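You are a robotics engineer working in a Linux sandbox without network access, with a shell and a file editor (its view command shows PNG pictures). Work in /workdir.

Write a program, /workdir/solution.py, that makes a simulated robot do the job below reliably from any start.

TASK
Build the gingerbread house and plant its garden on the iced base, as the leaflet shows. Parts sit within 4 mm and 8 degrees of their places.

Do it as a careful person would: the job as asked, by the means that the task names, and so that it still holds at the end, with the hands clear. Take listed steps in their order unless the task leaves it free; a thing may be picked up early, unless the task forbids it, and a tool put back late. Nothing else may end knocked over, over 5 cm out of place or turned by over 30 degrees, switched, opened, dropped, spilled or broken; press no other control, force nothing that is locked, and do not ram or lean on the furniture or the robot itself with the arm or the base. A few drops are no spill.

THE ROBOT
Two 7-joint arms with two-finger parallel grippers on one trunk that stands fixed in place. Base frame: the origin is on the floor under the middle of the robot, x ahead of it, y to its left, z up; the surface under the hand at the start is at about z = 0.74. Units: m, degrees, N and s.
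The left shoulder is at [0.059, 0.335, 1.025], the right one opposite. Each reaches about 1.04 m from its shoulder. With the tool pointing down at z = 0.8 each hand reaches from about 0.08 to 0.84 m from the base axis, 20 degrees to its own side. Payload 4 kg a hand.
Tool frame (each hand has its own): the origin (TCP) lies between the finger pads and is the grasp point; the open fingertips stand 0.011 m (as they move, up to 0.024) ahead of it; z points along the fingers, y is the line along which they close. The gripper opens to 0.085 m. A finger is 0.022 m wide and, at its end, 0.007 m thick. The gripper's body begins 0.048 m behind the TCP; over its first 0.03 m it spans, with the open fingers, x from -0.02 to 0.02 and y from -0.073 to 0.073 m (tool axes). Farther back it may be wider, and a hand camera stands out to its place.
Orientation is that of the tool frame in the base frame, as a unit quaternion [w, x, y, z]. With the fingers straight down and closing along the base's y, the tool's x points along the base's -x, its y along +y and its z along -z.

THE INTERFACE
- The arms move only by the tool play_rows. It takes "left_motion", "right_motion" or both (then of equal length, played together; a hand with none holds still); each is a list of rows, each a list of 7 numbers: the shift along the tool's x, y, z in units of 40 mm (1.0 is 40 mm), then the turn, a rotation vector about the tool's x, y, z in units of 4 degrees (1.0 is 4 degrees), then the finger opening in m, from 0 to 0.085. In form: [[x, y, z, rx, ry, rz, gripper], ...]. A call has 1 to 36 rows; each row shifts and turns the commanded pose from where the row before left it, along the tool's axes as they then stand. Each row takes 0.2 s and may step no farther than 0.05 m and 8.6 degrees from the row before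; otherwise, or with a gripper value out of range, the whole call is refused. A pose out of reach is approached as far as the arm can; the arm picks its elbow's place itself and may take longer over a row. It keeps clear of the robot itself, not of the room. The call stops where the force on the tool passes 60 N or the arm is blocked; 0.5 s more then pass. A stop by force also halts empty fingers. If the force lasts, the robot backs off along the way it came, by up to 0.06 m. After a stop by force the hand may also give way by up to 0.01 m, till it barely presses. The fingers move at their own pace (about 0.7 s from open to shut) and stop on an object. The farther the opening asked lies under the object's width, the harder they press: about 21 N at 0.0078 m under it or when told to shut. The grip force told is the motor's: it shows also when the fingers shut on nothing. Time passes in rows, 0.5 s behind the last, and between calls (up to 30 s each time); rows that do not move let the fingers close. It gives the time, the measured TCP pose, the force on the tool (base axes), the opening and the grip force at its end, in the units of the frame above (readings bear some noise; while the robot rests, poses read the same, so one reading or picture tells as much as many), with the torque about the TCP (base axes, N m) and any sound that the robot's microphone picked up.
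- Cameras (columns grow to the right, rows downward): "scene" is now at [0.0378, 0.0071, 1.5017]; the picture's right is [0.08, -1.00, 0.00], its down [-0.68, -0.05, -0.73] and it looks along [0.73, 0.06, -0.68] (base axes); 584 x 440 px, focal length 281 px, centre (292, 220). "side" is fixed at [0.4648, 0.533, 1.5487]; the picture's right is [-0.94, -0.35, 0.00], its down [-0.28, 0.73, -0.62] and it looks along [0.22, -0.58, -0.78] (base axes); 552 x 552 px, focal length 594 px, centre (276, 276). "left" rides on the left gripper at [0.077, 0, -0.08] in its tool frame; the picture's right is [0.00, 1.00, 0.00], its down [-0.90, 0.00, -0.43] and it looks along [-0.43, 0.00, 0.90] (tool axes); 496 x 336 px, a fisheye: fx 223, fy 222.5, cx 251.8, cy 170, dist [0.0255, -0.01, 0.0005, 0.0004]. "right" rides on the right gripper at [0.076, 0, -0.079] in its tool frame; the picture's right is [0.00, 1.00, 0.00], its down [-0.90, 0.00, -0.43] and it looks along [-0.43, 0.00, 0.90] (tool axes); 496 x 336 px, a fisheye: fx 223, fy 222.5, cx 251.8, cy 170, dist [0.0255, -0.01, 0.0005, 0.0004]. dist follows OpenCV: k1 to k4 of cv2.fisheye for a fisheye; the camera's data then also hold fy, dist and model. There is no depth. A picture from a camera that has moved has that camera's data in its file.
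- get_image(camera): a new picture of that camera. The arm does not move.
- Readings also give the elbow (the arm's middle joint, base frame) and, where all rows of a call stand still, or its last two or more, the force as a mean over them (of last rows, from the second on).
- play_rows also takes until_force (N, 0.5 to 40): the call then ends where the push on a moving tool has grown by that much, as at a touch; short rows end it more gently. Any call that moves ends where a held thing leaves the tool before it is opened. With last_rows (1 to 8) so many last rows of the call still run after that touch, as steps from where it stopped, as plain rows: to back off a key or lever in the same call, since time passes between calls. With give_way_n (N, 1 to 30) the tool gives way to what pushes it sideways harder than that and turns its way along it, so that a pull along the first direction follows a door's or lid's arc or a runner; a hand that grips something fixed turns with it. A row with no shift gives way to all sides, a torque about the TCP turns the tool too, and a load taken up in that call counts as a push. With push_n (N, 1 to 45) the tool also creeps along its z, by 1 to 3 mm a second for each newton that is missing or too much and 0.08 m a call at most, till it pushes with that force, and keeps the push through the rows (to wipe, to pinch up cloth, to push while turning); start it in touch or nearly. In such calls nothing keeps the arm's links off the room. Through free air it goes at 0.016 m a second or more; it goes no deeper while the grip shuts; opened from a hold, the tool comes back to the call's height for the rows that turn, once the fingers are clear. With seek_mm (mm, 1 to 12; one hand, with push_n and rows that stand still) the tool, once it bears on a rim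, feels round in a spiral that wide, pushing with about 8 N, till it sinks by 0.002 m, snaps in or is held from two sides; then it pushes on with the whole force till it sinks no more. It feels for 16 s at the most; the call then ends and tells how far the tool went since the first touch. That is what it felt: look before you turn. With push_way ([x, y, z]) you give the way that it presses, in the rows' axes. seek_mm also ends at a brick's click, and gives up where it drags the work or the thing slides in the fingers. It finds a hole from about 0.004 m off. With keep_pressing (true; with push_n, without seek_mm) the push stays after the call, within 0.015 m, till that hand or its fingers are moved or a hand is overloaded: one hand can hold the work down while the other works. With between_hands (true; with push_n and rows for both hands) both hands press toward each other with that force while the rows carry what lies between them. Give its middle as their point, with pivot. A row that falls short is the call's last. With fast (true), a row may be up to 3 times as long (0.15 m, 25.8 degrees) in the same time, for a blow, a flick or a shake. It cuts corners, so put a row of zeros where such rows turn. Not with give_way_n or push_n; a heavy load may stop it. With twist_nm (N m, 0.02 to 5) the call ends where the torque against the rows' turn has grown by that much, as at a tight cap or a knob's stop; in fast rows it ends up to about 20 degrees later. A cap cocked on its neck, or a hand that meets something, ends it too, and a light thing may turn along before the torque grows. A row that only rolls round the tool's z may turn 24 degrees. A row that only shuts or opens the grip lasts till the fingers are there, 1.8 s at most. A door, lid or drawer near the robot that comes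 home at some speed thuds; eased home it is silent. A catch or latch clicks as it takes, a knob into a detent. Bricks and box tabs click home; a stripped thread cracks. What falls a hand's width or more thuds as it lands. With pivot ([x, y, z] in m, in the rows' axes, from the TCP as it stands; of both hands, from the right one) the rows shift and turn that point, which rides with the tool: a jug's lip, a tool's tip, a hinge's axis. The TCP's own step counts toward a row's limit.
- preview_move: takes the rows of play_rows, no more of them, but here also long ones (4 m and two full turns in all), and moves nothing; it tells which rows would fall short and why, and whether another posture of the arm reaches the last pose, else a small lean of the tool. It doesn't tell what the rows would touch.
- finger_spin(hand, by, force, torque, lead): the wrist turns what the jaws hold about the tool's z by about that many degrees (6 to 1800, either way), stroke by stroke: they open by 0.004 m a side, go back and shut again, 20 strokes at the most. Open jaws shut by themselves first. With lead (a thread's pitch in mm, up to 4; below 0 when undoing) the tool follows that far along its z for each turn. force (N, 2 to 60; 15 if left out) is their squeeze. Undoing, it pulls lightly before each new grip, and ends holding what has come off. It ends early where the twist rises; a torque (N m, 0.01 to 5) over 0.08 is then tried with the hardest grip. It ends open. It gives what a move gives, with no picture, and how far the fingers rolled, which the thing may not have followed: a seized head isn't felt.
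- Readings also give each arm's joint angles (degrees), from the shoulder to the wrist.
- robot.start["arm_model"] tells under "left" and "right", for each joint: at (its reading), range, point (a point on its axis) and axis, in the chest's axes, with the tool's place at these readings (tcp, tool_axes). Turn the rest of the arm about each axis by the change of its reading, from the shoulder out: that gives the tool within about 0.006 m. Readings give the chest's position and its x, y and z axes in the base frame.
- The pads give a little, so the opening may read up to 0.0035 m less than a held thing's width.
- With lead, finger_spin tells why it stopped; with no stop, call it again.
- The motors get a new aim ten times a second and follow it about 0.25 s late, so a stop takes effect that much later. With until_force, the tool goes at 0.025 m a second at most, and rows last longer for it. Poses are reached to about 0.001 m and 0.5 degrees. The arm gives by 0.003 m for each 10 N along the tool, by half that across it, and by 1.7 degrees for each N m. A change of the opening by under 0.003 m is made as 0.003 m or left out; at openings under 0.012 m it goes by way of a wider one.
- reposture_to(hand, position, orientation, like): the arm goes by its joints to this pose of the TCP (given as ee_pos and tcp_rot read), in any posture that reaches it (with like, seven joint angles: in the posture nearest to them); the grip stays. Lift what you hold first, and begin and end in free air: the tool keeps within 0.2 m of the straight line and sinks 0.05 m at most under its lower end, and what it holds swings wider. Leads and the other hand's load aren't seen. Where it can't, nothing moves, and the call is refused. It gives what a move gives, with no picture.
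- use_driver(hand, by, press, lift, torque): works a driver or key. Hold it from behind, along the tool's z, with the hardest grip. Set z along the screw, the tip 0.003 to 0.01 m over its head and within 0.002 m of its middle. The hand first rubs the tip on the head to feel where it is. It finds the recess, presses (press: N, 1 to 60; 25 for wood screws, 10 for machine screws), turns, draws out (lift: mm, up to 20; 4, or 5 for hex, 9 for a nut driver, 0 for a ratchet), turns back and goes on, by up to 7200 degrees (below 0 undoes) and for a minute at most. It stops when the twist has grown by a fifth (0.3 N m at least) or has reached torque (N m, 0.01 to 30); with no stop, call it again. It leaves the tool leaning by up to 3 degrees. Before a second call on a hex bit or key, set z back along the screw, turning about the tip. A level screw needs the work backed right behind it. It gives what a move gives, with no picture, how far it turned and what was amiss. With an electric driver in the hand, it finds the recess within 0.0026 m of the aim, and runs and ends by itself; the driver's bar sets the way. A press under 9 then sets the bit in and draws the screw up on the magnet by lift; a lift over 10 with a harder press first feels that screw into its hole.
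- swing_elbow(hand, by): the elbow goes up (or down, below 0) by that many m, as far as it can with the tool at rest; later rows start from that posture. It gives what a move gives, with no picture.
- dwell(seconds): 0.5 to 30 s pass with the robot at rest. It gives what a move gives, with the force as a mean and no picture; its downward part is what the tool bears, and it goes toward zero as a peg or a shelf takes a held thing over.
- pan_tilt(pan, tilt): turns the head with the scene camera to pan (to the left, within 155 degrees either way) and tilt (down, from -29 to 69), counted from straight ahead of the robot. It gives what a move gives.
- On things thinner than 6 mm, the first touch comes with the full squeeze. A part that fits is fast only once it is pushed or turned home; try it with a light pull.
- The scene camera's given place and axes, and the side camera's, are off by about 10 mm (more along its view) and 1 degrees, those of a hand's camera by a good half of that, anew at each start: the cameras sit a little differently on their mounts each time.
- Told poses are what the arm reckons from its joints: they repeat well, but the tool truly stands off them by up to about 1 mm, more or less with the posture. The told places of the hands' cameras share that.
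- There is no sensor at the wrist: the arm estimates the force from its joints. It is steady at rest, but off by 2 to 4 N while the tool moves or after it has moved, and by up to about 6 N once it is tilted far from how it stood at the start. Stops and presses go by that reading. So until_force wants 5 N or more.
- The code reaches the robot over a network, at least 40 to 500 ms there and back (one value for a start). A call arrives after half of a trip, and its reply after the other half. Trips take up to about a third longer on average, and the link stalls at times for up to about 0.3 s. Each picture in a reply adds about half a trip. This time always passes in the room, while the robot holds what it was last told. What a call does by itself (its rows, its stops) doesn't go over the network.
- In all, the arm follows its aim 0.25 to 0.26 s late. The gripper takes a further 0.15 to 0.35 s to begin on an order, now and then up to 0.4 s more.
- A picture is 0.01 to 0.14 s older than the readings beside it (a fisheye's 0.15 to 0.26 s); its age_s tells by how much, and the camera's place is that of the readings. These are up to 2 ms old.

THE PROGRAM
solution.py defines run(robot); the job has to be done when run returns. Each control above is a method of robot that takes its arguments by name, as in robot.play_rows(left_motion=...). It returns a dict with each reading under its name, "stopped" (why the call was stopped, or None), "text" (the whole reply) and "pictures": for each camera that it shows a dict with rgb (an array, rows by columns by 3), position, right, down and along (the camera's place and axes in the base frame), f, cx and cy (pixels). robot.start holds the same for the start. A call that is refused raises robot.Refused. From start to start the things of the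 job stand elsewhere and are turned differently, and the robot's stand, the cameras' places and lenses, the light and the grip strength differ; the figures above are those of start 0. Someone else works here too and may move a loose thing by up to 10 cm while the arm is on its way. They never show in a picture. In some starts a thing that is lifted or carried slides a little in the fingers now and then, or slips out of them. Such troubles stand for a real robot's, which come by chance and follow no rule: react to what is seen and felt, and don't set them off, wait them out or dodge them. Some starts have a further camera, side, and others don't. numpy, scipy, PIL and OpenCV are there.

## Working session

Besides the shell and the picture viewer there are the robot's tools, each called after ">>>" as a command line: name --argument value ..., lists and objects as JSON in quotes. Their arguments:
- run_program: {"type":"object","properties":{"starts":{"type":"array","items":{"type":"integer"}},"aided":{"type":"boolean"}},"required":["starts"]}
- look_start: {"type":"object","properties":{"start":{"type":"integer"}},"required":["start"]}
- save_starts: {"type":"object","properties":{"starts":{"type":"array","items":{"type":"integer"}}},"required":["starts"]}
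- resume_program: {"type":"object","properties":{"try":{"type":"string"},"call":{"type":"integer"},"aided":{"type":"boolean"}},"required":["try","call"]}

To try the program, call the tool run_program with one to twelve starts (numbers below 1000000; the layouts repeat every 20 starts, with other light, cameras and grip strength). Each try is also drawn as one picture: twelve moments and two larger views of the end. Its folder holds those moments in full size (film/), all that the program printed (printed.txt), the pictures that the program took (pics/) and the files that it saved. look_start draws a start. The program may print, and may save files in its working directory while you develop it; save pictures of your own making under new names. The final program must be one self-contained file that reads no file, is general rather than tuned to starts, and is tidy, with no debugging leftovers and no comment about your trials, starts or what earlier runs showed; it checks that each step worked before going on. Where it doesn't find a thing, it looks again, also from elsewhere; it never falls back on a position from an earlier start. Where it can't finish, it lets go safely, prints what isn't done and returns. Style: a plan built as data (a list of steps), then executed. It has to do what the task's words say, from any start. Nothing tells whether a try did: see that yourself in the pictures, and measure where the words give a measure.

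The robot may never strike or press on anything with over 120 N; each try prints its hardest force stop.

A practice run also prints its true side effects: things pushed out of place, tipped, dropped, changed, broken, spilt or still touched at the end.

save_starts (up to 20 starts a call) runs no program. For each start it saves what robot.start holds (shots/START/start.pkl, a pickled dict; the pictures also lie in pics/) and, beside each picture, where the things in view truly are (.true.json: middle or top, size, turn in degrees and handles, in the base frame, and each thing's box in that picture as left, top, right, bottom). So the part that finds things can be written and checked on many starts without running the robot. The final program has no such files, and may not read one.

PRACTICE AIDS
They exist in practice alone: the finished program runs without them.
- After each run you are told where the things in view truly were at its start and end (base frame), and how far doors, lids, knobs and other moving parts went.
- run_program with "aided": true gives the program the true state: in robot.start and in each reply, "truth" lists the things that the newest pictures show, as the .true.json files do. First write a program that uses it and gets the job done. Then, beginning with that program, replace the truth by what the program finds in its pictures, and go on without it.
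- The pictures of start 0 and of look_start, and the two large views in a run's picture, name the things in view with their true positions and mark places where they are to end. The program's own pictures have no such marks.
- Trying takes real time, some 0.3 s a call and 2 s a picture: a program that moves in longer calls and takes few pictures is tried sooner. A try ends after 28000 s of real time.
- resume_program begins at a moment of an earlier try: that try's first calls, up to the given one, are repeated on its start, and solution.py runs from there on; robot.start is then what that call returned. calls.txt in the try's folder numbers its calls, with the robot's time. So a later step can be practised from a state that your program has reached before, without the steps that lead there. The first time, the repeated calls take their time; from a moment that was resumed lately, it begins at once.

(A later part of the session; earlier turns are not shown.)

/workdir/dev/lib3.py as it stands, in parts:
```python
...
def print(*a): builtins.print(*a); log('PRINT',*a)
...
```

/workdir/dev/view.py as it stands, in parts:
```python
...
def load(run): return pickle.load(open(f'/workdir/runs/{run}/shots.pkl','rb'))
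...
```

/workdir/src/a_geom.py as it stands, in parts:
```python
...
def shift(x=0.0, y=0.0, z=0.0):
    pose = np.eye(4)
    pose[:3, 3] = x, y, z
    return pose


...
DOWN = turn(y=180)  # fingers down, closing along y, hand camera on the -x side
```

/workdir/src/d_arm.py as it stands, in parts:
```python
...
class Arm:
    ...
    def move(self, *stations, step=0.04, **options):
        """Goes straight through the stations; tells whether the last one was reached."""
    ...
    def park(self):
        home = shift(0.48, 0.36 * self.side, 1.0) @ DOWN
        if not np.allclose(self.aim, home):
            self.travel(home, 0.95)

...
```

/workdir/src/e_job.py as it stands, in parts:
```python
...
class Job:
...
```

```bash
cd /workdir && cat src/e_job.py
```

```text
# ---------------------------------------------------------------- the job

HEAD_POSES = [(0, 48), (20, 48), (-20, 48), (0, 60), (0, 35), (45, 48), (-45, 48)]
# Looks at the base: how far to the arm's own side of its middle, the distance, the hand's heading and lean.
TOUR = [(0, 0.24, 0, (0, 0)), (0.1, 0.18, 0, (0, 0)), (-0.1, 0.18, 0, (0, 0)), (0, 0.2, 0, (0, -25)),
        (0, 0.2, 30, (25, 0)), (0.05, 0.18, 90, (0, 0)), (0, 0.2, 90, (-25, 0)), (0, 0.2, 180, (0, -25)),
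        (0, 0.19, 180, (0, 0)), (-0.05, 0.18, 270, (0, 0)), (0, 0.2, 270, (-25, 0))]
# Looks at the board, from the middle of the base: the usual ones, and others for a second search.
SURVEYS = [[(-0.04, 0.14), (0.09, 0.14), (0.09, 0.32), (-0.04, 0.32)],
           [(-0.08, 0.24), (0.0, 0.08), (0.13, 0.0), (0.12, 0.24), (0.03, 0.38)]]
# Looks at the house: the hand's heading and lean.
OVERVIEWS = [(0, (0, -20)), (0, (-25, 0)), (270, (-20, 0))]
# Sideways tries for a part that lands on the rim of its seat (mm; it can lie farther off along the pads).
NUDGES = [(0, 0), *ring(1.3, 4), *ring(2.4, 8), (3.8, 0), (-3.8, 0), (5.2, 0), (-5.2, 0)]
FINE = (4, 2.5, 1.5, 1.5)  # the spans of a fit whose guess is already close
TRIES = 6


class Job:
    def __init__(self, robot):
        self.robot = robot
        self.arms = [Arm(robot, name) for name in ("left", "right")]
        self.middle = None  # of the base, roughly
        self.waiting = []   # the parts that have been found and not yet used
        self.built = []     # the parts that are in place, with their poses in the base's frame

    def use(self, name):
        """The named arm, once the other one is out of its way."""
        for arm in self.arms:
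            if arm.name != name:
                arm.park()
        return next(arm for arm in self.arms if arm.name == name)

    def standing(self, arm):
        return [Part(part.kind, arm.base @ part.pose) for part in self.built]

    # ------------------------------------------------------------ finding things

    def find_base(self):
        self.clear_hands()
        for pan, tilt in HEAD_POSES:
            self.robot.pan_tilt(pan=pan, tilt=tilt)
            self.robot.dwell(seconds=0.5)
            self.middle = spot_base(View(self.robot.get_image(camera="scene")["pictures"]["scene"]))
            if self.middle is not None:
                return
        raise Trouble("the iced base is not in sight")

    def measure_base(self, hand):
        """Finds the base's pose and the hand camera's mount together, from the holes seen from all round."""
        arm, sightings = self.use(hand), []
        for aside, distance, yaw, lean in TOUR + TOUR[::-1]:
            arm.travel(arm.viewpoint(self.middle + [0, aside * arm.side, 0], distance, yaw, lean), 0)
            view = arm.look()
            if arm.base is None:
                pose, score = match_holes(find_holes(view, shift(*self.middle), 0.06))
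                if score < len(HOLES) - 2:
                    continue
                arm.base = pose
            spots = find_holes(view, arm.base, 0.01)
            if len(spots) < 2:
                continue
            gaps = np.linalg.norm(carry(arm.base, HOLES)[:, None] - spots, axis=2)
            seen = gaps.min(1) < 0.022
            sightings.append((view, HOLES[seen], view.project(spots[gaps.argmin(1)[seen]])))
            arm.mount, arm.base, error = adjust(sightings, arm.mount, arm.base)
            self.middle = arm.base[:3, 3]
            if len(sightings) >= len(TOUR) and error < 0.8:
                arm.white = colour_cast([sighting[0] for sighting in sightings], arm.base)
                return
        raise Trouble(f"the {hand} camera cannot make out the holes in the base")

    def survey(self, hand, kinds=KINDS, targets=SURVEYS[0], astray=False):
        """Looks over the board on this hand's side and notes the parts that are not yet known."""
        arm, views = self.use(hand), []
        arm.opening = arm.WIDE
        for x, y in targets:
            arm.travel(arm.viewpoint(self.middle + [x, y * arm.side, 0], 0.26), self.middle[2] + 0.17)
            views.append(arm.look())
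        for kind in kinds:
            self.note(kind, self.find(arm, views, kind, astray))

    def find(self, arm, views, kind, astray, expected=None):
        levels = [raised(arm.base, height * MM) for height in (kind.rest, *(kind.fallen if astray else ()))]
        return find_parts(views, kind, levels, self.waiting + self.standing(arm), astray, expected)

    def note(self, kind, parts):
        """Puts parts on the list, but no more of their kind than the kit has, and the surest ones."""
        self.waiting = sorted(self.waiting + parts, key=lambda part: -part.share)
        for part in [part for part in self.built + self.waiting if part.kind is kind][kind.count:]:
            self.waiting.remove(part)

    def choose(self, hand, kind):
        """Takes a part of this kind off the list: one that is astray on the base, else the nearest to the hand."""
        for name, targets in itertools.product((hand, "left" if hand == "right" else "right"), SURVEYS):
            if sum(part.kind is kind for part in self.waiting + self.built) < kind.count:
                self.survey(name, [kind], targets, astray=True)
        arm = self.use(hand)
        parts = [part for part in self.waiting if part.kind is kind and part.pose[1, 3] * arm.side > -0.2]
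        if not parts:
            raise Trouble(f"no {kind.name} is to be found within the {hand} arm's reach")
        part = max(parts, key=lambda part: (arm.over_base(part.pose), part.pose[1, 3] * arm.side))
        self.waiting.remove(part)
        return part

    # ------------------------------------------------------------ taking a part

    @staticmethod
    def grasp_pose(arm, part, facing):
        """Where the tool takes a part: of the ways that its symmetry allows, the one nearest to facing."""
        change = heading(arm.base) + facing - heading(part.pose)
        pose = part.pose @ turn(z=change if part.kind.spin == 2 else 180 * round(change / 180))
        return arm.lean_into_reach(pose @ part.kind.grasp.hold, pose[:3, 3], pose[:3, 0])

    @staticmethod
    def two_looks(arm, tool):
        """Poses above this pose of the tool, and above and beside it, that keep the fingers off the house."""
        across = tool[:3, 1] * -np.sign(tool[:3, 1] @ (tool[:3, 3] - arm.shoulder))
        poses = [raised(tool, 0.055), raised(shift(*(0.06 * across)) @ tool, 0.075)]
        for pose in poses:
            if arm.over_base(pose, margin=0.03):
                pose[2, 3] = max(pose[2, 3], arm.base[2, 3] + LOOK_HEIGHT)
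        return [arm.lean_into_reach(pose, tool[:3, 3] - 0.03 * UP) for pose in poses]

    def reach_round(self, arm, part, facing):
        """Measures the part closely and brings the open fingers round it; tells whether it is between them."""
        kind, views = part.kind, []
        arm.opening = 0.06
        above, beside = self.two_looks(arm, self.grasp_pose(arm, part, facing))
        for pose, height in ((beside, 0.16), (above, 0)):
            arm.travel(pose, arm.base[2, 3] + height)
            views.append(arm.look())
        found = self.find(arm, views, kind, part.astray, part.pose)
        near = [other for other in found if apart(other.pose, part.pose) < 0.025]
        if not near:
            self.note(kind, found)
            return False
        part.pose = near[0].pose
        tool = self.grasp_pose(arm, part, facing)
        arm.opening = kind.grasp.opening * MM
        arm.settle(kind.grasp.withdrawn(tool, 0.055))
        if arm.lower(tool) < 2.5 * MM:
            views.append(arm.look())
            slack = [3, 3, 0.5, 0.3, 0.3, 3]
            there = fit(views[-1:], kind, part.pose, slack, self.standing(arm), FINE)
            if there.good and apart(there.pose, part.pose) < 3 * MM:
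                part.pose = fit(views, kind, part.pose, slack, self.standing(arm), FINE).pose
                arm.settle(self.grasp_pose(arm, part, facing))
                return True
        arm.move(kind.grasp.withdrawn(arm.aim, 0.055), step=0.015)
        self.waiting.append(part)
        return False

    def take(self, arm, part, facing):
        """Closes the fingers on the part; tells whether that worked."""
        if not self.reach_round(arm, part, facing):
            return False
        if arm.grip(part.kind.grasp):
            return True
        arm.let_go(part.kind.grasp)
        self.waiting.append(part)
        return False

    # ------------------------------------------------------------ setting a part

    def measure_hold(self, arm, kind):
        """The tool's pose in the held part's frame, allowing for what it has clearly slid in the fingers."""
        seen = fit([arm.look()], kind, arm.tool @ np.linalg.inv(kind.grasp.hold), [0.7, 0.4, 3, 0.5, 1.3, 1.3],
                   self.standing(arm), spans=(5, 5, 3, 2, 1.5, 1.5))
        return between(kind.grasp.slid(seen.change * (np.abs(seen.change) > 2.2) * seen.good), kind.grasp.hold)

    @staticmethod
    def insert(arm, goal):
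        """Lowers the tool to the goal; tells whether the held part went home, and draws back if not."""
        grasp = arm.holding
        above = raised(goal, grasp.entry * MM)
        arm.settle(above)
        step, force = (1.5 * MM, 6) if grasp.thin else (0.4 * MM, 5)  # a harder touch would tip a round part
        if arm.lower(raised(goal, grasp.let_go * MM), step, force) / MM + grasp.let_go < grasp.inside:
            return True
        arm.move(raised(arm.aim, (above - arm.aim)[2, 3]), step=0.005)
        return False

    def seat(self, arm, kind, place, wary):
        """Lifts the held part, carries it level to the place and sets it in; tells whether it went home.

        How a plate has slid cannot be measured from its edge, so a plate gets one try for each grip,
        and none if it seems to have slid while there are tries to spare (wary).
        """
        grasp = kind.grasp
        arm.move(grasp.withdrawn(arm.aim, 0.03), step=0.006)
        level = shift(*place[:3, 3]) @ turn(z=heading(place)) @ grasp.hold
        arm.travel(raised(place @ grasp.hold, grasp.entry * MM), arm.base[2, 3] + grasp.carry * MM, via=level)
        if not grasp.thin:
            return any(self.insert(arm, place @ at(*nudge) @ self.measure_hold(arm, kind)) for nudge in NUDGES)
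        if wary and end_shift(arm.look(), kind, arm.tool @ np.linalg.inv(grasp.hold), self.standing(arm)) > 5:
            return False
        return self.insert(arm, place @ grasp.hold)

    def overview(self, arm):
        arm.opening, views = arm.WIDE, []
        for yaw, lean in OVERVIEWS:
            arm.travel(arm.viewpoint(self.middle + 0.04 * UP, 0.24, yaw, lean), self.middle[2] + 0.19)
            views.append(arm.look())
        return views

    def measure_placed(self, arm, views, part):
        """Where the pictures show a part that ought to be in its place, and whether that is near enough."""
        others = [Part(other.kind, arm.base @ other.pose) for other in self.built if other is not part]
        seen = best_fit(views, part.kind, arm.base @ part.pose, [2, 2, 2, 2, 2, 3], others, FINE)
        error = untwist(between(arm.base @ part.pose, seen.pose))
        return seen, seen.good and np.all(np.abs(error) < [3.5, 3.5, 5.5, 7, 7, 7])

    def check(self, arm, part):
        """Tells whether the part just set is in its place; if it is seen elsewhere, notes it to be taken again."""
        arm.opening, views = 0.06, []
        for pose in self.two_looks(arm, arm.base @ part.pose @ part.kind.grasp.hold):
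            arm.travel(pose, min(pose[2, 3], arm.base[2, 3] + LOOK_HEIGHT))
            views.append(arm.look())
        if self.measure_placed(arm, views, part)[1]:
            return True
        views += self.overview(arm)
        seen, right = self.measure_placed(arm, views, part)
        if not right:
            self.note(part.kind, find_parts(views, part.kind, [arm.base @ part.pose],
                                            self.waiting + self.standing(arm), astray=True, expected=seen.pose))
        return right

    def set_part(self, hand, kind, place, facing):
        placed = Part(kind, place)
        for attempt in range(TRIES):
            part, arm = self.choose(hand, kind), self.use(hand)
            if not self.take(arm, part, heading(place) if arm.over_base(part.pose) else facing):
                continue
            try:
                if not self.seat(arm, kind, arm.base @ place, wary=attempt < TRIES // 2):
                    arm.put_back()
                    continue
            except Dropped:
                print(f"The {kind.name} slipped out of the fingers; looking for it.")
            arm.let_go(kind.grasp)
            if self.check(arm, placed):
                self.built.append(placed)
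                return
        raise Trouble(f"the {kind.name} could not be set in its place")

    # ------------------------------------------------------------ ending

    def inspect(self):
        views = self.overview(self.use("left"))
        arm = self.use("right")
        views += self.overview(arm)
        amiss = [part.kind.name for part in self.built if not self.measure_placed(arm, views, part)[1]]
        if amiss:
            raise Trouble(f"not seen in place: {', '.join(amiss)}")

    def clear_hands(self):
        for arm in self.arms:
            arm.opening = arm.WIDE
            arm.park()

    def give_up(self):
        """Sets down what is held and takes the hands away, as far as that can be done."""
        for arm in self.arms:
            with suppress(Trouble, self.robot.Refused):
                if arm.holding:
                    arm.put_back()
            with suppress(Trouble, self.robot.Refused):
                arm.holding = None
                arm.move(raised(arm.aim, max(0, TABLE + 0.17 - arm.aim[2, 3])), step=0.015)
                arm.opening = arm.WIDE
                arm.park()


# ---------------------------------------------------------------- the plan

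def slope(side):
    return at(0, 0, 88.5) @ turn(x=-35 * side) @ at(0, 33.5 * side, 0, 90 * side)


# Each part's step names the hand, the kind, the place on the base, and the heading to take it with.
PLAN = [
    ("find the iced base", Job.find_base),
    ("measure the base with the right hand", Job.measure_base, "right"),
    ("find the parts on the right", Job.survey, "right"),
    ("measure the base with the left hand", Job.measure_base, "left"),
    ("find the parts on the left", Job.survey, "left"),
    ("left wall", Job.set_part, "left", WALL, at(0, 40), 90),
    ("right wall", Job.set_part, "right", WALL, at(0, -40), -90),
    ("back gable", Job.set_part, "right", GABLE, at(40, 0, yaw=-90), -90),
    ("front gable", Job.set_part, "left", GABLE, at(-40, 0, yaw=90), 90),
    ("left roof", Job.set_part, "left", ROOF, slope(1), 0),
    ("right roof", Job.set_part, "right", ROOF, slope(-1), 0),
    ("peppermint stick on the ridge", Job.set_part, "right", STICK, at(0, 0, 95, yaw=180), -90),
    ("first tree", Job.set_part, "left", TREE, at(*TREE_HOLES[0], yaw=-90), -90),
    ("second tree", Job.set_part, "right", TREE, at(*TREE_HOLES[1], yaw=90), 90),
    ("third tree", Job.set_part, "right", TREE, at(*TREE_HOLES[2], yaw=90), 90),
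    ("right lollipop", Job.set_part, "right", LOLLIPOP, at(*LOLLIPOP_HOLES[0]), -90),
    ("left lollipop", Job.set_part, "left", LOLLIPOP, at(*LOLLIPOP_HOLES[1]), 90),
    ("left toadstool", Job.set_part, "left", TOADSTOOL, at(*TOADSTOOL_HOLES[0], yaw=-90), -90),
    ("right toadstool", Job.set_part, "right", TOADSTOOL, at(*TOADSTOOL_HOLES[1], yaw=90), 90),
    ("check the whole", Job.inspect),
    ("take the hands away", Job.clear_hands),
]


def run(robot):
    job = Job(robot)
    for number, (name, action, *details) in enumerate(PLAN):
        try:
            action(job, *details)
        except Exception as trouble:  # whatever it is, the hands must end empty and clear
            job.give_up()
            print(f"Stopped at '{name}': {trouble}. Not done: {'; '.join(step[0] for step in PLAN[number:])}.")
            return
    print("The house is built and the garden planted.")
```

```bash
cd /workdir; cat dev/mk.sh; cat dev/lib3.py; cat dev/inj2.py; cat dev/u0.py
```

```text
#!/bin/bash
# mk.sh [dev [extra file]]
cd /workdir; cat src/[a-e]_*.py > solution.py
[ "$1" = dev ] && cat dev/lib3.py >> solution.py
[ -n "$2" ] && cat $2 >> solution.py
python -m py_compile solution.py && rm -rf __pycache__; wc -l solution.py


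# ======== dev hooks
import builtins,pickle,sys,time,traceback
LOG=open('log.txt','w'); SHOTS=[]; STATE=dict(t=0,truth=None,step='',n=0)
np.set_printoptions(precision=1,suppress=True,linewidth=200,floatmode='fixed')
def log(*a): builtins.print(*a,file=LOG,flush=True)
def print(*a): builtins.print(*a); log('PRINT',*a)
def _things():
    t=STATE['truth']; return (t['things'] if isinstance(t,dict) else t) or []
CZ=dict(wall=25,gable=44.25,roof=11.5,stick=0,tree=16,lollipop=16,toadstool=7)
def terr(kind,pose):
    c=carry(pose,np.array([0,0,CZ[kind.name]*MM])); L=[x for x in _things() if kind.name in x['name']]
    if not L: return ''
    x=min(L,key=lambda x:np.linalg.norm(x['centre']-c)); return 'err%s tilt%s'%(pose[:3,:3].T@(c-x['centre'])*1000,x.get('tilt',''))
class Rec:
    def __init__(s,r): s.r=r; s.start=r.start; s.Refused=r.Refused
    def __getattr__(s,n):
        def call(**k):
            r=getattr(s.r,n)(**k); STATE['n']+=1; STATE['t']=r.get('time',0)
            if n=='get_image':
                STATE['truth']=r.get('truth'); c=k['camera']; p=dict(r['pictures'][c]); p['png']=cv2.imencode('.png',p.pop('rgb'))[1]
                p.update(cam=c,truth=r.get('truth'),step=STATE['step'],n=STATE['n']); SHOTS.append(p)
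            if n=='play_rows' and r['stopped']:
                h='left' if 'left_motion' in k else 'right'; log('      stop',h,r['stopped'][:70],np.round(r[h+'_ft_force'],1))
            return r
        return call
_look=Arm.look
def look(s):
    v=_look(s); SHOTS[-1].update(tool=s.tool,w=s.width,mount=s.mount,white=s.white,base=s.base,who=sys._getframe(1).f_code.co_name); v.idx=len(SHOTS)-1; return v
Arm.look=look
_fit=fit; FITS=[]
def fit(views,kind,guess,*a,**k):
    f=_fit(views,kind,guess,*a,**k); who=sys._getframe(1).f_code.co_name
    if who=='best_fit': return f
    if who=='measure': FITS.append(f)
    else: log('    fit',who,kind.name,[v.idx for v in views],f.change,'%.2f/%d'%(f.share,f.points),terr(kind,f.pose))
    return f
_bf=best_fit
def best_fit(views,kind,guess,*a):
    f=_bf(views,kind,guess,*a); who=sys._getframe(1).f_code.co_name
    if who=='measure': FITS.append(f)
    else: log('    fit',who,kind.name,[v.idx for v in views],untwist(between(guess,f.pose)),'%.2f/%d'%(f.share,f.points),terr(kind,f.pose))
    return f
_fp=find_parts
def find_parts(views,kind,*a,**k):
    FITS.clear(); P=_fp(views,kind,*a,**k); log('    parts',kind.name,[v.idx for v in views],[tuple((p.pose[:3,3]*1000).round(1).tolist())+(round(heading(p.pose),1),) for p in P],'shares',sorted([round(float(f.share),2) for f in FITS])[::-1][:6]); return P
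_es=end_shift
def end_shift(v,kind,pose,o):
    r=_es(v,kind,pose,o); log('    end_shift',v.idx,'%.1f'%r,terr(kind,pose)); return r
def wrap(cls,name,show):
    f=getattr(cls,name)
    def g(s,*a,**k):
        r=f(s,*a,**k); log('   ',name,'#%d'%STATE['n'],show(s,r,*a,**k)); return r
    setattr(cls,name,g)
wrap(Arm,'lower',lambda s,r,pose,*a,**k:'%s %s sq %.1f'%((s.tool-pose)[:3,3]*1000,bool(s.stopped),s.squeeze))
wrap(Arm,'grip',lambda s,r,g:'%s w %.1f sq %.1f'%(r,s.width*1000,s.squeeze))
def _step(name,action):
    def f(job,*a):
        STATE['step']=name; log('==',name,'#%d t=%.0f'%(STATE['n'],STATE['t']))
        try: action(job,*a)
        except Exception: log(traceback.format_exc()); raise
        if 'measure' in name:
            arm=job.use(a[0]); log('   mount',untwist(arm.mount),'base',untwist(shift(-.653,.01,-.764)@arm.base).round(2).tolist(),arm.white.round(2).tolist())
    return f
PLAN=[(n,_step(n,a),*d) for n,a,*d in PLAN]
_run=run
def run(robot):
    try: _run(Rec(robot))
    except Exception: log(traceback.format_exc()); raise
    finally:
        log('end t=%.0f calls %d shots %d'%(STATE['t'],STATE['n'],len(SHOTS)))
        for i in range(0,len(SHOTS),80): pickle.dump(SHOTS[i:i+80],open('shots%d.pkl'%(i//80),'wb'))


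# ======== injection: the fingers open somewhere on the way with a roof; then look round and go on by the truth
import os
_rng=np.random.default_rng(int.from_bytes(os.urandom(4),'little')); _play=Arm.play; _D=dict(armed=False,n={})
_seat=Job.seat
def seat(s,arm,kind,place,wary):
    k=_D['n'].get(STATE['step'],0)
    if kind in DROP_KINDS and k<DROPS: _D['n'][STATE['step']]=k+1; _D['armed']=True; _D['row']=int(_rng.integers(*DROP_ROWS))
    try: return _seat(s,arm,kind,place,wary)
    finally: _D['armed']=False
Job.seat=seat
def play(s,rows,**k):
    if _D['armed'] and s.holding:
        r=_D['row']; _D['row']-=len(rows)
        if r<len(rows):
            _D['armed']=False; rows=[list(x) for x in rows[:r+3]]
            for x in rows[r:]: x[6]=s.opening+0.012
            try: _play(s,rows+[[0]*6+[s.opening+0.012]]*2,**k)
            finally: log('    INJECT drop near',(between(s.base,s.tool)[:3,3]*1000).round(0))
            s.holding=None; s.aim=s.tool; raise Dropped('x')
    return _play(s,rows,**k)
Arm.play=play
DROP_KINDS=(ROOF,); DROPS=3; DROP_ROWS=(6,27)
PLAN=[p for p in PLAN if not any(w in p[0] for w in ('tree','lolli','toad','stick','whole'))]
import sys,pickle,glob,time
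sys.path.insert(0,'/workdir/dev')
for f in sorted(glob.glob('/workdir/src/[a-e]_*.py')): exec(compile(open(f).read(),f,'exec'))
from view import grid,save,up
np.set_printoptions(precision=1,suppress=True,linewidth=200,floatmode='fixed')
def load(run):
    S=[]
    for f in sorted(glob.glob(f'/workdir/runs/{run}/shots?.pkl')): S+=pickle.load(open(f,'rb'))
    return S
def vw(s):
    v=View(dict(s,rgb=cv2.imdecode(s['png'],1)))
    if 'tool' in s:
        v.pose=v.told@s['mount']; v.white=s['white']; v.hide([carry(s['tool'],c) for c in finger_bodies(s['w'])])
    return v
STEP={p[0]:p for p in PLAN}
def draw(v,kind,pose,others=(),k=3,half=None):
    im=up((255*(v.rgb/255*(0.55+0.45*v.open[...,None]))**0.75).astype(np.uint8),k); allp=[v.project(pose[:3,3])[None]]
    for pts,ways,px,ok in find_edges(v,kind,pose,others,1.5):
        m=v.project(carry(pose,pts)); allp.append(m)
        for a,b,o in zip(m,px,ok):
            good=o and np.linalg.norm(a-b)<1.6
            cv2.circle(im,tuple(((a+.5)*k).astype(int).tolist()),1,(0,255,255) if good else (255,0,255),-1)
    P=np.concatenate(allp); c=(P.min(0)+P.max(0))/2*k; hx,hy=half or (150,200)
    return cv2.getRectSubPix(im,(2*hx,2*hy),tuple(c.tolist()))
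```

```bash
cd /workdir && dev/mk.sh; ls runs | tail -30; ls runs/035_start136; sed -n 25,60p runs/035_start136/calls.txt | cut -c1-220
```

```text
1065 solution.py
028_start118
028_start119
028_start120
028_start121
029_start122
029_start123
029_start124
029_start125
030_start112
031_start112
032_start110
033_start126
033_start127
033_start128
033_start129
034_start126
034_start127
034_start128
035_start130
035_start131
035_start132
035_start133
035_start134
035_start135
035_start136
035_start137
035_start138
035_start139
036_start136
037_start138
calls.txt
film
film.png
pics
printed.txt
solution.py
25 36.6 s dwell
26 36.9 s get_image
27 40.9 s play_rows
28 42.2 s dwell
29 42.5 s get_image
30 44.8 s play_rows
31 46.1 s dwell
32 46.4 s get_image
33 50.4 s play_rows
34 51.7 s dwell
35 51.9 s get_image
36 54.3 s play_rows
37 55.6 s dwell
38 55.8 s get_image
39 64.2 s play_rows
40 65.8 s play_rows
41 67.1 s dwell
42 67.4 s get_image
43 69.3 s play_rows
44 70.6 s dwell
45 70.9 s get_image
46 73.4 s play_rows
47 74.7 s dwell
48 75.0 s get_image
49 77.1 s play_rows
50 78.4 s dwell
51 78.7 s get_image
52 85.5 s play_rows
53 88.6 s play_rows
54 89.5 s play_rows
55 90.5 s play_rows
56 93.5 s play_rows
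57 94.5 s play_rows
```

```bash
cd /workdir && cat runs/035_start136/printed.txt | cut -c1-300; ls runs/035_start136/pics | grep png | tr '\n' ' '; head -24 runs/035_start136/calls.txt | tr '\n' ';'; cat dev/x3.py; cat runs/036_start136/printed.txt | cut -c1-600 | head -40; ls
```

```text
Stopped at 'measure the base with the left hand': the left arm did not get to [ 0.68  -0.005  0.925]. Not done: measure the base with the left hand; find the parts on the left; left wall; right wall; back gable; front gable; left roof; right roof; peppermint stick on the ridge; first tree; second tr
000_left.png 000_right.png 000_scene.png 000_side.png 006_scene.png 010_right.png 013_right.png 017_right.png 021_right.png 024_right.png 028_right.png 032_right.png 036_right.png 039_right.png 043_right.png 047_right.png 052_right.png 056_right.png 060_right.png 063_right.png 1 1.7 s play_rows;2 3.5 s play_rows;3 4.9 s pan_tilt;4 6.2 s dwell;5 6.4 s get_image;6 10.2 s play_rows;7 11.5 s dwell;8 11.8 s get_image;9 14.1 s play_rows;10 15.4 s dwell;11 15.7 s get_image;12 18.3 s play_rows;13 19.6 s dwell;14 19.9 s get_image;15 22.2 s play_rows;16 23.5 s dwell;17 23.8 s get_image;18 26.5 s play_rows;19 27.8 s dwell;20 28.1 s get_image;21 31.3 s play_rows;22 32.6 s dwell;23 32.9 s get_image;24 35.3 s play_rows;

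def run(robot):
    print(robot.start['text'][:1500])
    for k in range(3):
        r=robot.dwell(seconds=1); print([r[h+'_'+q] for h in ('left','right') for q in ('ee_pos','tcp_rot')])
time: 88.6
left_ee_pos: [0.6314, 0.0842, 0.944]
left_tcp_rot: [0.021, -0.001, 1.0, -0.015]
left_ft_force: [-0.9, -0.6, 1.0]
left_wrist_torque: [0.14, -0.23, 0.01]
left_grip_width: 0.0851
left_grip_force: 0.1
left_joint angles: [175.4, -66.5, 93.7, 58.7, 69.0, 96.2, 124.9]
left_elbow: [0.443, 0.349, 1.1979]
left hand out of reach, approached as far as the arm can: row 10 (row 10: joint 1 at its end (1 is at the shoulder); short by 0.027 m and 0.0 degrees)
right_ee_pos: [0.4792, -0.3593, 0.9994]
right_tcp_rot: [0.002, -0.003, 1.0, 0.001]
right_ft_force: [0.9, -0.1, 2.4]
right_wrist_torque: [-0.09, 0.11, 0.07]
right_grip_width: 0.0851
right_grip_force: 0.0
right_joint angles: [-41.6, 27.3, -55.9, 92.8, 23.4, 72.3, 161.8]
right_elbow: [0.1949, -0.461, 1.401]
left joints allow a turn about the tool's z of: [50.0, -300.0]
chest position: [-0.0, -0.0, 1.0247]
chest axes: [[1.0, -0.0001, 0.0], [0.0001, 1.0, 0.0], [0.0, 0.0, 1.0]]
head pan, tilt: [0.1, 48.0]
[[0.6313, 0.0844, 0.944], [0.022, -0.002, 1.0, -0.015], [0.4792, -0.3594, 0.9994], [0.002, -0.003, 1.0, 0.001]]
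[[0.6313, 0.0844, 0.9439], [0.022, -0.002, 1.0, -0.015], [0.4792, -0.3593, 0.9994], [0.002, -0.003, 1.0, 0.001]]
[[0.6314, 0.0844, 0.9439], [0.022, -0.002, 1.0, -0.015], [0.4792, -0.3593, 0.9994], [0.001, -0.003, 1.0, 0.001]]
dev
pics
runs
shots
solution.py
src
start0
truth_all.txt
v
Run 028 (114-121 natural, aided for logging) 8/8. Run 029 (dev/inj2.py, roof drops injected): level carry -> 15/15 recovered. mk.sh dev EXTRA appends a file.
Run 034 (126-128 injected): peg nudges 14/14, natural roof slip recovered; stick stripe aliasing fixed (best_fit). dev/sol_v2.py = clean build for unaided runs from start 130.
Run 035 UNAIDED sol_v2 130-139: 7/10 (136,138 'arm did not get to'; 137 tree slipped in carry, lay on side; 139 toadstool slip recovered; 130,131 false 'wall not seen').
```

```bash
cd /workdir && ls shots; python - <<'E'
import pickle,glob,numpy as np
for f in sorted(glob.glob('shots/*/start.pkl'),key=lambda s:int(s.split('/')[1])):
    s=pickle.load(open(f,'rb')); print(f.split('/')[1],np.round(s['left_ee_pos'],2),np.round(s['left_joint angles']).astype(int),np.round(s['right_ee_pos'],2),np.round(s['right_joint angles']).astype(int))
print(s.keys()); print([ (j['range']) for j in s['arm_model']['left']['joints']] if 'joints' in s['arm_model']['left'] else s['arm_model']['left'])
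E
```

```text
0
1
10
11
12
13
14
15
16
17
18
19
2
3
4
5
6
7
8
9
0 [0.42 0.18 1.07] [ -6  14 -35  88   8  81 150] [ 0.49 -0.24  1.03] [-26  31 -62  86  27  79 143]
1 [0.43 0.17 1.08] [ -1  15 -32  86   8  81 149] [ 0.48 -0.25  0.99] [-27  29 -57  92  26  72 145]
2 [0.52 0.17 1.02] [ -1  29 -33  79  15  76 148] [ 0.52 -0.17  1.04] [ -7  32 -46  75  22  83 142]
3 [0.49 0.24 1.07] [ -4  19 -21  82   7  81 162] [ 0.49 -0.24  1.05] [-28  30 -66  83  28  84 143]
4 [0.44 0.15 1.06] [ -3  20 -41  85  13  80 142] [ 0.51 -0.18  1.04] [ -9  31 -47  76  22  82 143]
5 [0.48 0.25 1.05] [-19  22 -44  84  15  80 155] [ 0.43 -0.16  1.09] [ -8  18 -45  82  13  86 143]
6 [0.44 0.14 1.07] [  0  20 -38  82  12  82 142] [ 0.43 -0.16  1.09] [ -6  18 -44  82  13  85 143]
7 [0.52 0.17 0.99] [ -5  32 -41  81  22  75 143] [ 0.49 -0.23  1.03] [-24  32 -61  85  28  80 141]
8 [0.49 0.24 1.  ] [-11  24 -34  90  14  71 155] [ 0.51 -0.2   1.06] [-13  29 -50  76  22  84 145]
9 [0.41 0.2  1.09] [-29  19 -67  87  18  85 142] [ 0.51 -0.2   1.  ] [-15  32 -52  85  26  75 141]
10 [0.43 0.17 1.07] [  3  15 -27  86   7  81 149] [ 0.52 -0.17  1.03] [ -8  32 -46  77  22  81 142]
11 [0.44 0.14 1.08] [ -2  20 -42  81  13  84 141] [ 0.5  -0.21  1.01] [-19  33 -57  85  28  78 140]
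12 [0.43 0.16 1.06] [-11  20 -50  87  15  80 141] [ 0.52 -0.16  1.02] [ -4  32 -41  77  20  79 143]
13 [0.51 0.19 1.01] [ -7  28 -38  82  17  76 148] [ 0.48 -0.26  1.06] [-34  34 -76  84  33  87 139]
14 [0.5  0.21 1.06] [-10  24 -39  78  15  82 152] [ 0.52 -0.16  1.03] [ -4  31 -41  75  20  81 144]
15 [0.51 0.19 1.04] [ -9  29 -44  77  20  82 146] [ 0.44 -0.15  1.06] [ -3  20 -41  85  13  80 141]
16 [0.5  0.21 0.99] [-16  32 -52  86  26  75 142] [ 0.43 -0.16  1.07] [ -9  18 -45  86  13  81 143]
17 [0.42 0.19 1.09] [ -2  11 -28  87   5  83 154] [ 0.5  -0.22  1.04] [-22  33 -62  81  29  83 140]
18 [0.48 0.26 1.08] [ -6  17 -21  82   6  82 165] [ 0.51 -0.18  1.01] [-10  32 -48  81  24  77 142]
19 [0.49 0.24 1.04] [ -4  20 -22  85   8  77 161] [ 0.41 -0.21  1.08] [-34  21 -73  90  20  84 140]
dict_keys(['stopped', 'text', 'time', 'left_ee_pos', 'left_tcp_rot', 'left_ft_force', 'left_wrist_torque', 'left_grip_width', 'left_grip_force', 'left_joint angles', 'left_elbow', 'right_ee_pos', 'right_tcp_rot', 'right_ft_force', 'right_wrist_torque', 'right_grip_width', 'right_grip_force', 'right_joint angles', 'right_elbow', 'chest position', 'chest axes', 'head pan, tilt', 'pictures', 'arm_model'])
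{'at': [-3.85, 19.67, -21.92, 85.19, 7.47, 76.62, 161.39], 'range': [[-175.0, 175.0], [-126.0, 126.0], [-175.0, 175.0], [2.0, 145.0], [-175.0, 175.0], [-117.0, 117.0], [-175.0, 175.0]], 'point': [[0.06, 0.33, -0.1284], [0.0596, 0.3354, 0.0], [0.1299, 0.3465, 0.1981], [0.1987, 0.3452, 0.397], [0.389, 0.2743, 0.3494], [0.4865, 0.2413, 0.3248], [0.4864, 0.2413, 0.1573]], 'axis': [[0.0, 0.0, -1.0], [-0.0672, 0.9977, 0.0], [0.3359, 0.0226, 0.9416], [0.2884, 0.9492, -0.1257], [0.9216, -0.3108, -0.2323], [0.3197, 0.9475, 0.0007], [-0.0007, 0.001, -1.0]], 'slides': [False, False, False, False, False, False, False], 'tcp': [0.4863, 0.2414, 0.0153], 'tool_axes': [[-1.0, 0.0006, 0.0007], [0.0006, 1.0, 0.001], [-0.0007, 0.001, -1.0]]}
```

>>> save_starts --starts '[136]'

```text
shots/136: start.pkl, pics/000_scene.true.json, pics/000_right.true.json, pics/000_left.true.json, pics/000_side.true.json
```

```bash
cd /workdir && python - <<'E'
import pickle,glob,numpy as np
s=pickle.load(open('shots/136/start.pkl','rb')); print(s['text'][:900])
E
cat > dev/x4.py <<'E'

def run(robot):
    print(robot.start['text'][:900])
    job=Job(robot); arm=job.arms[0]
    def show(t): 
        r=robot.dwell(seconds=.5); print(t,r['left_ee_pos'],r['left_joint angles'])
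    if robot.start['time']<1:
        arm.park(); show('park')
    for y in (0.3,0.25,0.2,0.15,0.1,0.05,0):
        arm.move(shift(0.48+0.2*(0.36-y)/0.36,y,1.0)@DOWN); show(y)
E
dev/mk.sh x dev/x4.py
```

```text
time: 0.0
left_ee_pos: [0.4776, 0.2614, 1.0272]
left_tcp_rot: [0.002, -0.001, 1.0, 0.001]
left_ft_force: [0.0, 0.0, 0.0]
left_wrist_torque: [0.0, 0.0, 0.0]
left_grip_width: 0.0851
left_grip_force: 0.1
left_joint angles: [139.4, -47.4, 83.9, 91.8, 47.4, 93.2, 125.1]
left_elbow: [0.3, 0.5201, 1.3139]
right_ee_pos: [0.4866, -0.2436, 0.9874]
right_tcp_rot: [0.001, 0.001, 1.0, 0.0]
right_ft_force: [0.0, 0.0, 0.0]
right_wrist_torque: [0.0, 0.0, 0.0]
right_grip_width: 0.0851
right_grip_force: 0.1
right_joint angles: [-27.2, 33.1, -62.1, 91.4, 30.2, 73.9, 140.4]
right_elbow: [0.2562, -0.4408, 1.3809]
chest position: [-0.0, -0.0, 1.0247]
chest axes: [[1.0, -0.0004, 0.0], [0.0004, 1.0, 0.0], [0.0, 0.0, 1.0]]
head pan, tilt: [-3.0, 40.0]
1075 solution.py
```

>>> resume_program --try "035_start136" --call 52

```text
start 136: the program ran to its end; ended at 103 s after 14 calls; force stops 0; side effects: none; picture: runs/039_start136/film.png
truly, at the start (base frame, m): gingerbread wall middle [0.723, 0.235, 0.773], turned -90.0 degrees; gingerbread gable middle [0.793, 0.235, 0.792], turned -90.0 degrees; gingerbread roof middle [0.648, 0.235, 0.759], turned 0.0 degrees; gingerbread wall middle [0.723, -0.255, 0.773], turned -90.0 degrees; gingerbread gable middle [0.793, -0.255, 0.792], turned -90.0 degrees; gingerbread roof middle [0.648, -0.255, 0.759], turned 0.0 degrees; peppermint stick middle [0.799, -0.01, 0.764], turned 0.0 degrees; sugar tree middle [0.568, 0.155, 0.78], turned -90.0 degrees; sugar tree middle [0.568, 0.251, 0.78], turned -90.0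 degrees; sugar tree middle [0.568, -0.25, 0.78], turned -90.0 degrees; orange lollipop middle [0.568, 0.203, 0.78], turned -90.0 degrees; orange lollipop middle [0.568, -0.31, 0.78], turned -90.0 degrees; red toadstool middle [0.568, 0.299, 0.771], turned -90.0 degrees; red toadstool middle [0.568, -0.19, 0.771], turned -90.0 degrees; iced base middle [0.653, -0.01, 0.759], turned -90.0 degrees; green work board middle [0.683, -0.01, 0.752], turned -90.0 degrees
truly, at the end (base frame, m): gingerbread wall middle [0.723, 0.235, 0.773], turned -90.0 degrees; gingerbread gable middle [0.793, 0.235, 0.792], turned -90.0 degrees; gingerbread roof middle [0.648, 0.235, 0.759], turned 0.0 degrees; gingerbread wall middle [0.723, -0.255, 0.773], turned -90.0 degrees; gingerbread gable middle [0.793, -0.255, 0.792], turned -90.0 degrees; gingerbread roof middle [0.648, -0.255, 0.759], turned 0.0 degrees; peppermint stick middle [0.799, -0.01, 0.764], turned 0.0 degrees; sugar tree middle [0.568, 0.155, 0.78], turned -90.0 degrees; sugar tree middle [0.568, 0.251, 0.78], turned -90.0 degrees; sugar tree middle [0.568, -0.25, 0.78], turned -90.0 degrees; orange lollipop middle [0.568, 0.203, 0.78], turned -90.0 degrees; orange lollipop middle [0.568, -0.31, 0.78], turned -90.0 degrees; red toadstool middle [0.568, 0.299, 0.771], turned -90.0 degrees; red toadstool middle [0.568, -0.19, 0.771], turned -90.0 degrees; iced base middle [0.653, -0.01, 0.759], turned -90.0 degrees; green work board middle [0.683, -0.01, 0.752], turned -90.0 degrees
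time: 85.5
left_ee_pos: [0.4796, 0.3603, 0.9999]
left_tcp_rot: [0.002, -0.001, 1.0, 0.001]
left_ft_force: [-0.5, -0.7, -0.3]
left_wrist_torque: [0.22, -0.14, 0.05]
left_grip_width: 0.0851
left_grip_force: 0.0
left_joint angles: [126.4, -52.4, 81.5, 95.7, 51.9, 93.2, 133.8]
left_elbow: [0.264, 0.589, 1.2872]
right_ee_pos: [0.4792, -0.3596, 0.9994]
right_tcp_rot: [0.002, -0.003, 1.0, 0.001]
right_ft_force: [1.3, 1.1, 3.0]
right_wrist_torque: [-0.3, 0.16, -0.1]
right_grip_width: 0.0851
right_grip_force: 0.1
right_joint angles: [-41.7, 27.3, -55.9, 92.9, 23.4, 72.2, 161.8]
right_elbow: [0.195, -0.4608, 1.4011]
right joints allow a turn about the tool's z of: [360.0, -50.0]
chest position: [-0.0, -0.0, 1.0247]
chest axes: [[1.0, -0.0001, 0.0], [0.0001, 1.0, 0.0], [0.0, 0.0, 1.0]]
head pan, tilt: [0.1, 48.0]
0.3 [0.5131, 0.2998, 1.0] [138.3, -52.6, 86.4, 88.8, 52.4, 93.7, 130.8]
0.25 [0.5407, 0.2496, 1.0005] [148.0, -53.6, 90.2, 82.0, 53.6, 94.7, 128.9]
0.2 [0.5684, 0.2, 0.9997] [157.7, -55.3, 93.7, 73.6, 55.4, 96.4, 128.3]
0.15 [0.596, 0.1496, 0.9999] [167.5, -57.5, 96.9, 63.2, 57.7, 98.8, 129.2]
0.1 [0.6181, 0.1107, 1.0002] [175.5, -62.8, 91.4, 52.7, 66.8, 105.1, 129.4]
0.05 [0.6191, 0.1107, 1.0001] [175.3, -63.5, 90.0, 52.6, 67.8, 105.5, 128.7]
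0 [0.6207, 0.1104, 1.0004] [175.5, -63.5, 90.0, 52.1, 67.9, 105.6, 129.0]
```

>>> save_starts --starts '[900,901,902,903,904,905,906,907,908,909,910,911,912,913,914,915,916,917,918,919]'

```text
shots/900: start.pkl, pics/000_scene.true.json, pics/000_right.true.json, pics/000_left.true.json, pics/000_side.true.json
shots/901: start.pkl, pics/000_scene.true.json, pics/000_right.true.json, pics/000_left.true.json, pics/000_side.true.json
shots/902: start.pkl, pics/000_scene.true.json, pics/000_right.true.json, pics/000_left.true.json, pics/000_side.true.json
shots/903: start.pkl, pics/000_scene.true.json, pics/000_right.true.json, pics/000_left.true.json, pics/000_side.true.json
shots/904: start.pkl, pics/000_scene.true.json, pics/000_right.true.json, pics/000_left.true.json, pics/000_side.true.json
shots/905: start.pkl, pics/000_scene.true.json, pics/000_right.true.json, pics/000_left.true.json, pics/000_side.true.json
shots/906: start.pkl, pics/000_scene.true.json, pics/000_right.true.json, pics/000_left.true.json, pics/000_side.true.json
shots/907: start.pkl, pics/000_scene.true.json, pics/000_right.true.json, pics/000_left.true.json, pics/000_side.true.json
shots/908: start.pkl, pics/000_scene.true.json, pics/000_right.true.json, pics/000_left.true.json, pics/000_side.true.json
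shots/909: start.pkl, pics/000_scene.true.json, pics/000_right.true.json, pics/000_left.true.json, pics/000_side.true.json
shots/910: start.pkl, pics/000_scene.true.json, pics/000_right.true.json, pics/000_left.true.json, pics/000_side.true.json
shots/911: start.pkl, pics/000_scene.true.json, pics/000_right.true.json, pics/000_left.true.json, pics/000_side.true.json
shots/912: start.pkl, pics/000_scene.true.json, pics/000_right.true.json, pics/000_left.true.json, pics/000_side.true.json
shots/913: start.pkl, pics/000_scene.true.json, pics/000_right.true.json, pics/000_left.true.json, pics/000_side.true.json
shots/914: start.pkl, pics/000_scene.true.json, pics/000_right.true.json, pics/000_left.true.json, pics/000_side.true.json
shots/915: start.pkl, pics/000_scene.true.json, pics/000_right.true.json, pics/000_left.true.json, pics/000_side.true.json
shots/916: start.pkl, pics/000_scene.true.json, pics/000_right.true.json, pics/000_left.true.json, pics/000_side.true.json
shots/917: start.pkl, pics/000_scene.true.json, pics/000_right.true.json, pics/000_left.true.json, pics/000_side.true.json
shots/918: start.pkl, pics/000_scene.true.json, pics/000_right.true.json, pics/000_left.true.json, pics/000_side.true.json
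shots/919: start.pkl, pics/000_scene.true.json, pics/000_right.true.json, pics/000_left.true.json, pics/000_side.true.json
```

>>> save_starts --starts '[920,921,922,923,924,925,926,927,928,929,930,931,932,933,934,935,936,937,938,939]'

```text
shots/920: start.pkl, pics/000_scene.true.json, pics/000_right.true.json, pics/000_left.true.json, pics/000_side.true.json
shots/921: start.pkl, pics/000_scene.true.json, pics/000_right.true.json, pics/000_left.true.json, pics/000_side.true.json
shots/922: start.pkl, pics/000_scene.true.json, pics/000_right.true.json, pics/000_left.true.json, pics/000_side.true.json
shots/923: start.pkl, pics/000_scene.true.json, pics/000_right.true.json, pics/000_left.true.json, pics/000_side.true.json
shots/924: start.pkl, pics/000_scene.true.json, pics/000_right.true.json, pics/000_left.true.json, pics/000_side.true.json
shots/925: start.pkl, pics/000_scene.true.json, pics/000_right.true.json, pics/000_left.true.json, pics/000_side.true.json
shots/926: start.pkl, pics/000_scene.true.json, pics/000_right.true.json, pics/000_left.true.json, pics/000_side.true.json
shots/927: start.pkl, pics/000_scene.true.json, pics/000_right.true.json, pics/000_left.true.json, pics/000_side.true.json
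shots/928: start.pkl, pics/000_scene.true.json, pics/000_right.true.json, pics/000_left.true.json, pics/000_side.true.json
shots/929: start.pkl, pics/000_scene.true.json, pics/000_right.true.json, pics/000_left.true.json, pics/000_side.true.json
shots/930: start.pkl, pics/000_scene.true.json, pics/000_right.true.json, pics/000_left.true.json, pics/000_side.true.json
shots/931: start.pkl, pics/000_scene.true.json, pics/000_right.true.json, pics/000_left.true.json, pics/000_side.true.json
shots/932: start.pkl, pics/000_scene.true.json, pics/000_right.true.json, pics/000_left.true.json, pics/000_side.true.json
shots/933: start.pkl, pics/000_scene.true.json, pics/000_right.true.json, pics/000_left.true.json, pics/000_side.true.json
shots/934: start.pkl, pics/000_scene.true.json, pics/000_right.true.json, pics/000_left.true.json, pics/000_side.true.json
shots/935: start.pkl, pics/000_scene.true.json, pics/000_right.true.json, pics/000_left.true.json, pics/000_side.true.json
shots/936: start.pkl, pics/000_scene.true.json, pics/000_right.true.json, pics/000_left.true.json, pics/000_side.true.json
shots/937: start.pkl, pics/000_scene.true.json, pics/000_right.true.json, pics/000_left.true.json, pics/000_side.true.json
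shots/938: start.pkl, pics/000_scene.true.json, pics/000_right.true.json, pics/000_left.true.json, pics/000_side.true.json
shots/939: start.pkl, pics/000_scene.true.json, pics/000_right.true.json, pics/000_left.true.json, pics/000_side.true.json
```

```bash
cd /workdir && python - <<'E'
import pickle,glob,numpy as np
for f in sorted(glob.glob('shots/9??/start.pkl'),key=lambda s:int(s.split('/')[1])):
    s=pickle.load(open(f,'rb'))
    for h in ('left','right'):
        j=np.round(s[h+'_joint angles']).astype(int)
        if np.abs(j-[-15,25,-45,84,18,80,148]).max()>30: print(f.split('/')[1],h,np.round(s[h+'_ee_pos'],2),j)
E
```

```text
903 right [ 0.48 -0.26  1.06] [-34  34 -76  84  33  87 139]
912 left [0.41 0.2  1.08] [-33  28 -82  88  28  88 131]
937 right [ 0.48 -0.26  1.07] [-34  35 -78  82  34  90 138]
```

```bash
cd /workdir && cat > dev/x4.py <<'E'

def run(robot):
    def show(t): 
        r=robot.dwell(seconds=.5); print(t,r['time'],r['left_ee_pos'],r['left_tcp_rot'],r['left_joint angles'],r['right_ee_pos'],r['right_joint angles'])
    show('start')
    for hand,side in (('left',1),('right',-1)):
      for p in ([0.48,0.36*side,1.0],[0.48,0.36*side,1.1],[0.4,0.36*side,1.15]):
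        try:
            r=robot.reposture_to(hand=hand,position=p,orientation=[0,0,1,0],like=[-35,24,-45,92,17,71,167]); print(r['stopped']); show(p); break
        except robot.Refused as e: print('refused',p,e)
E
dev/mk.sh x dev/x4.py
```

```text
1075 solution.py
```

>>> resume_program --try "035_start136" --call 0

```text
refused: call: 1 to 57 in that try
```

>>> run_program --starts '[136]' --aided true

```text
start 136: the program ran to its end; ended at 15 s after 5 calls; force stops 0; side effects: none; picture: runs/042_start136/film.png
truly, at the start (base frame, m): gingerbread wall middle [0.723, 0.235, 0.773], turned -90.0 degrees; gingerbread gable middle [0.793, 0.235, 0.792], turned -90.0 degrees; gingerbread roof middle [0.648, 0.235, 0.759], turned 0.0 degrees; gingerbread wall middle [0.723, -0.255, 0.773], turned -90.0 degrees; gingerbread gable middle [0.793, -0.255, 0.792], turned -90.0 degrees; gingerbread roof middle [0.648, -0.255, 0.759], turned 0.0 degrees; peppermint stick middle [0.799, -0.01, 0.764], turned 0.0 degrees; sugar tree middle [0.568, 0.155, 0.78], turned -90.0 degrees; sugar tree middle [0.568, 0.251, 0.78], turned -90.0 degrees; sugar tree middle [0.568, -0.25, 0.78], turned -90.0 degrees; orange lollipop middle [0.568, 0.203, 0.78], turned -90.0 degrees; orange lollipop middle [0.568, -0.31, 0.78], turned -90.0 degrees; red toadstool middle [0.568, 0.299, 0.771], turned -90.0 degrees; red toadstool middle [0.568, -0.19, 0.771], turned -90.0 degrees; iced base middle [0.653, -0.01, 0.759], turned -90.0 degrees; green work board middle [0.683, -0.01, 0.752], turned -90.0 degrees
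truly, at the end (base frame, m): gingerbread wall middle [0.723, 0.235, 0.773], turned -90.0 degrees; gingerbread gable middle [0.793, 0.235, 0.792], turned -90.0 degrees; gingerbread roof middle [0.648, 0.235, 0.759], turned 0.0 degrees; gingerbread wall middle [0.723, -0.255, 0.773], turned -90.0 degrees; gingerbread gable middle [0.793, -0.255, 0.792], turned -90.0 degrees; gingerbread roof middle [0.648, -0.255, 0.759], turned 0.0 degrees; peppermint stick middle [0.799, -0.01, 0.764], turned 0.0 degrees; sugar tree middle [0.568, 0.155, 0.78], turned -90.0 degrees; sugar tree middle [0.568, 0.251, 0.78], turned -90.0 degrees; sugar tree middle [0.568, -0.25, 0.78], turned -90.0 degrees; orange lollipop middle [0.568, 0.203, 0.78], turned -90.0 degrees; orange lollipop middle [0.568, -0.31, 0.78], turned -90.0 degrees; red toadstool middle [0.568, 0.299, 0.771], turned -90.0 degrees; red toadstool middle [0.568, -0.19, 0.771], turned -90.0 degrees
start 1.2 [0.4775, 0.2615, 1.0272] [0.002, -0.001, 1.0, 0.001] [139.4, -47.4, 83.9, 91.7, 47.4, 93.2, 125.1] [0.4867, -0.2434, 0.9874] [-27.2, 33.1, -62.0, 91.4, 30.2, 73.9, 140.4]
None
[0.48, 0.36, 1.0] 11.2 [0.4796, 0.3601, 1.0005] [0.0, 0.0, 1.0, 0.003] [-34.9, 23.6, -44.2, 92.7, 17.5, 70.7, 167.2] [0.4867, -0.2434, 0.9875] [-27.2, 33.1, -62.0, 91.4, 30.2, 73.9, 140.4]
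None
[0.48, -0.36, 1.0] 14.8 [0.4796, 0.3601, 1.0004] [0.0, 0.0, 1.0, 0.003] [-34.9, 23.6, -44.2, 92.7, 17.5, 70.7, 167.2] [0.4799, -0.3601, 1.0003] [-35.9, 24.0, -45.5, 92.7, 17.8, 70.7, 167.0]
```

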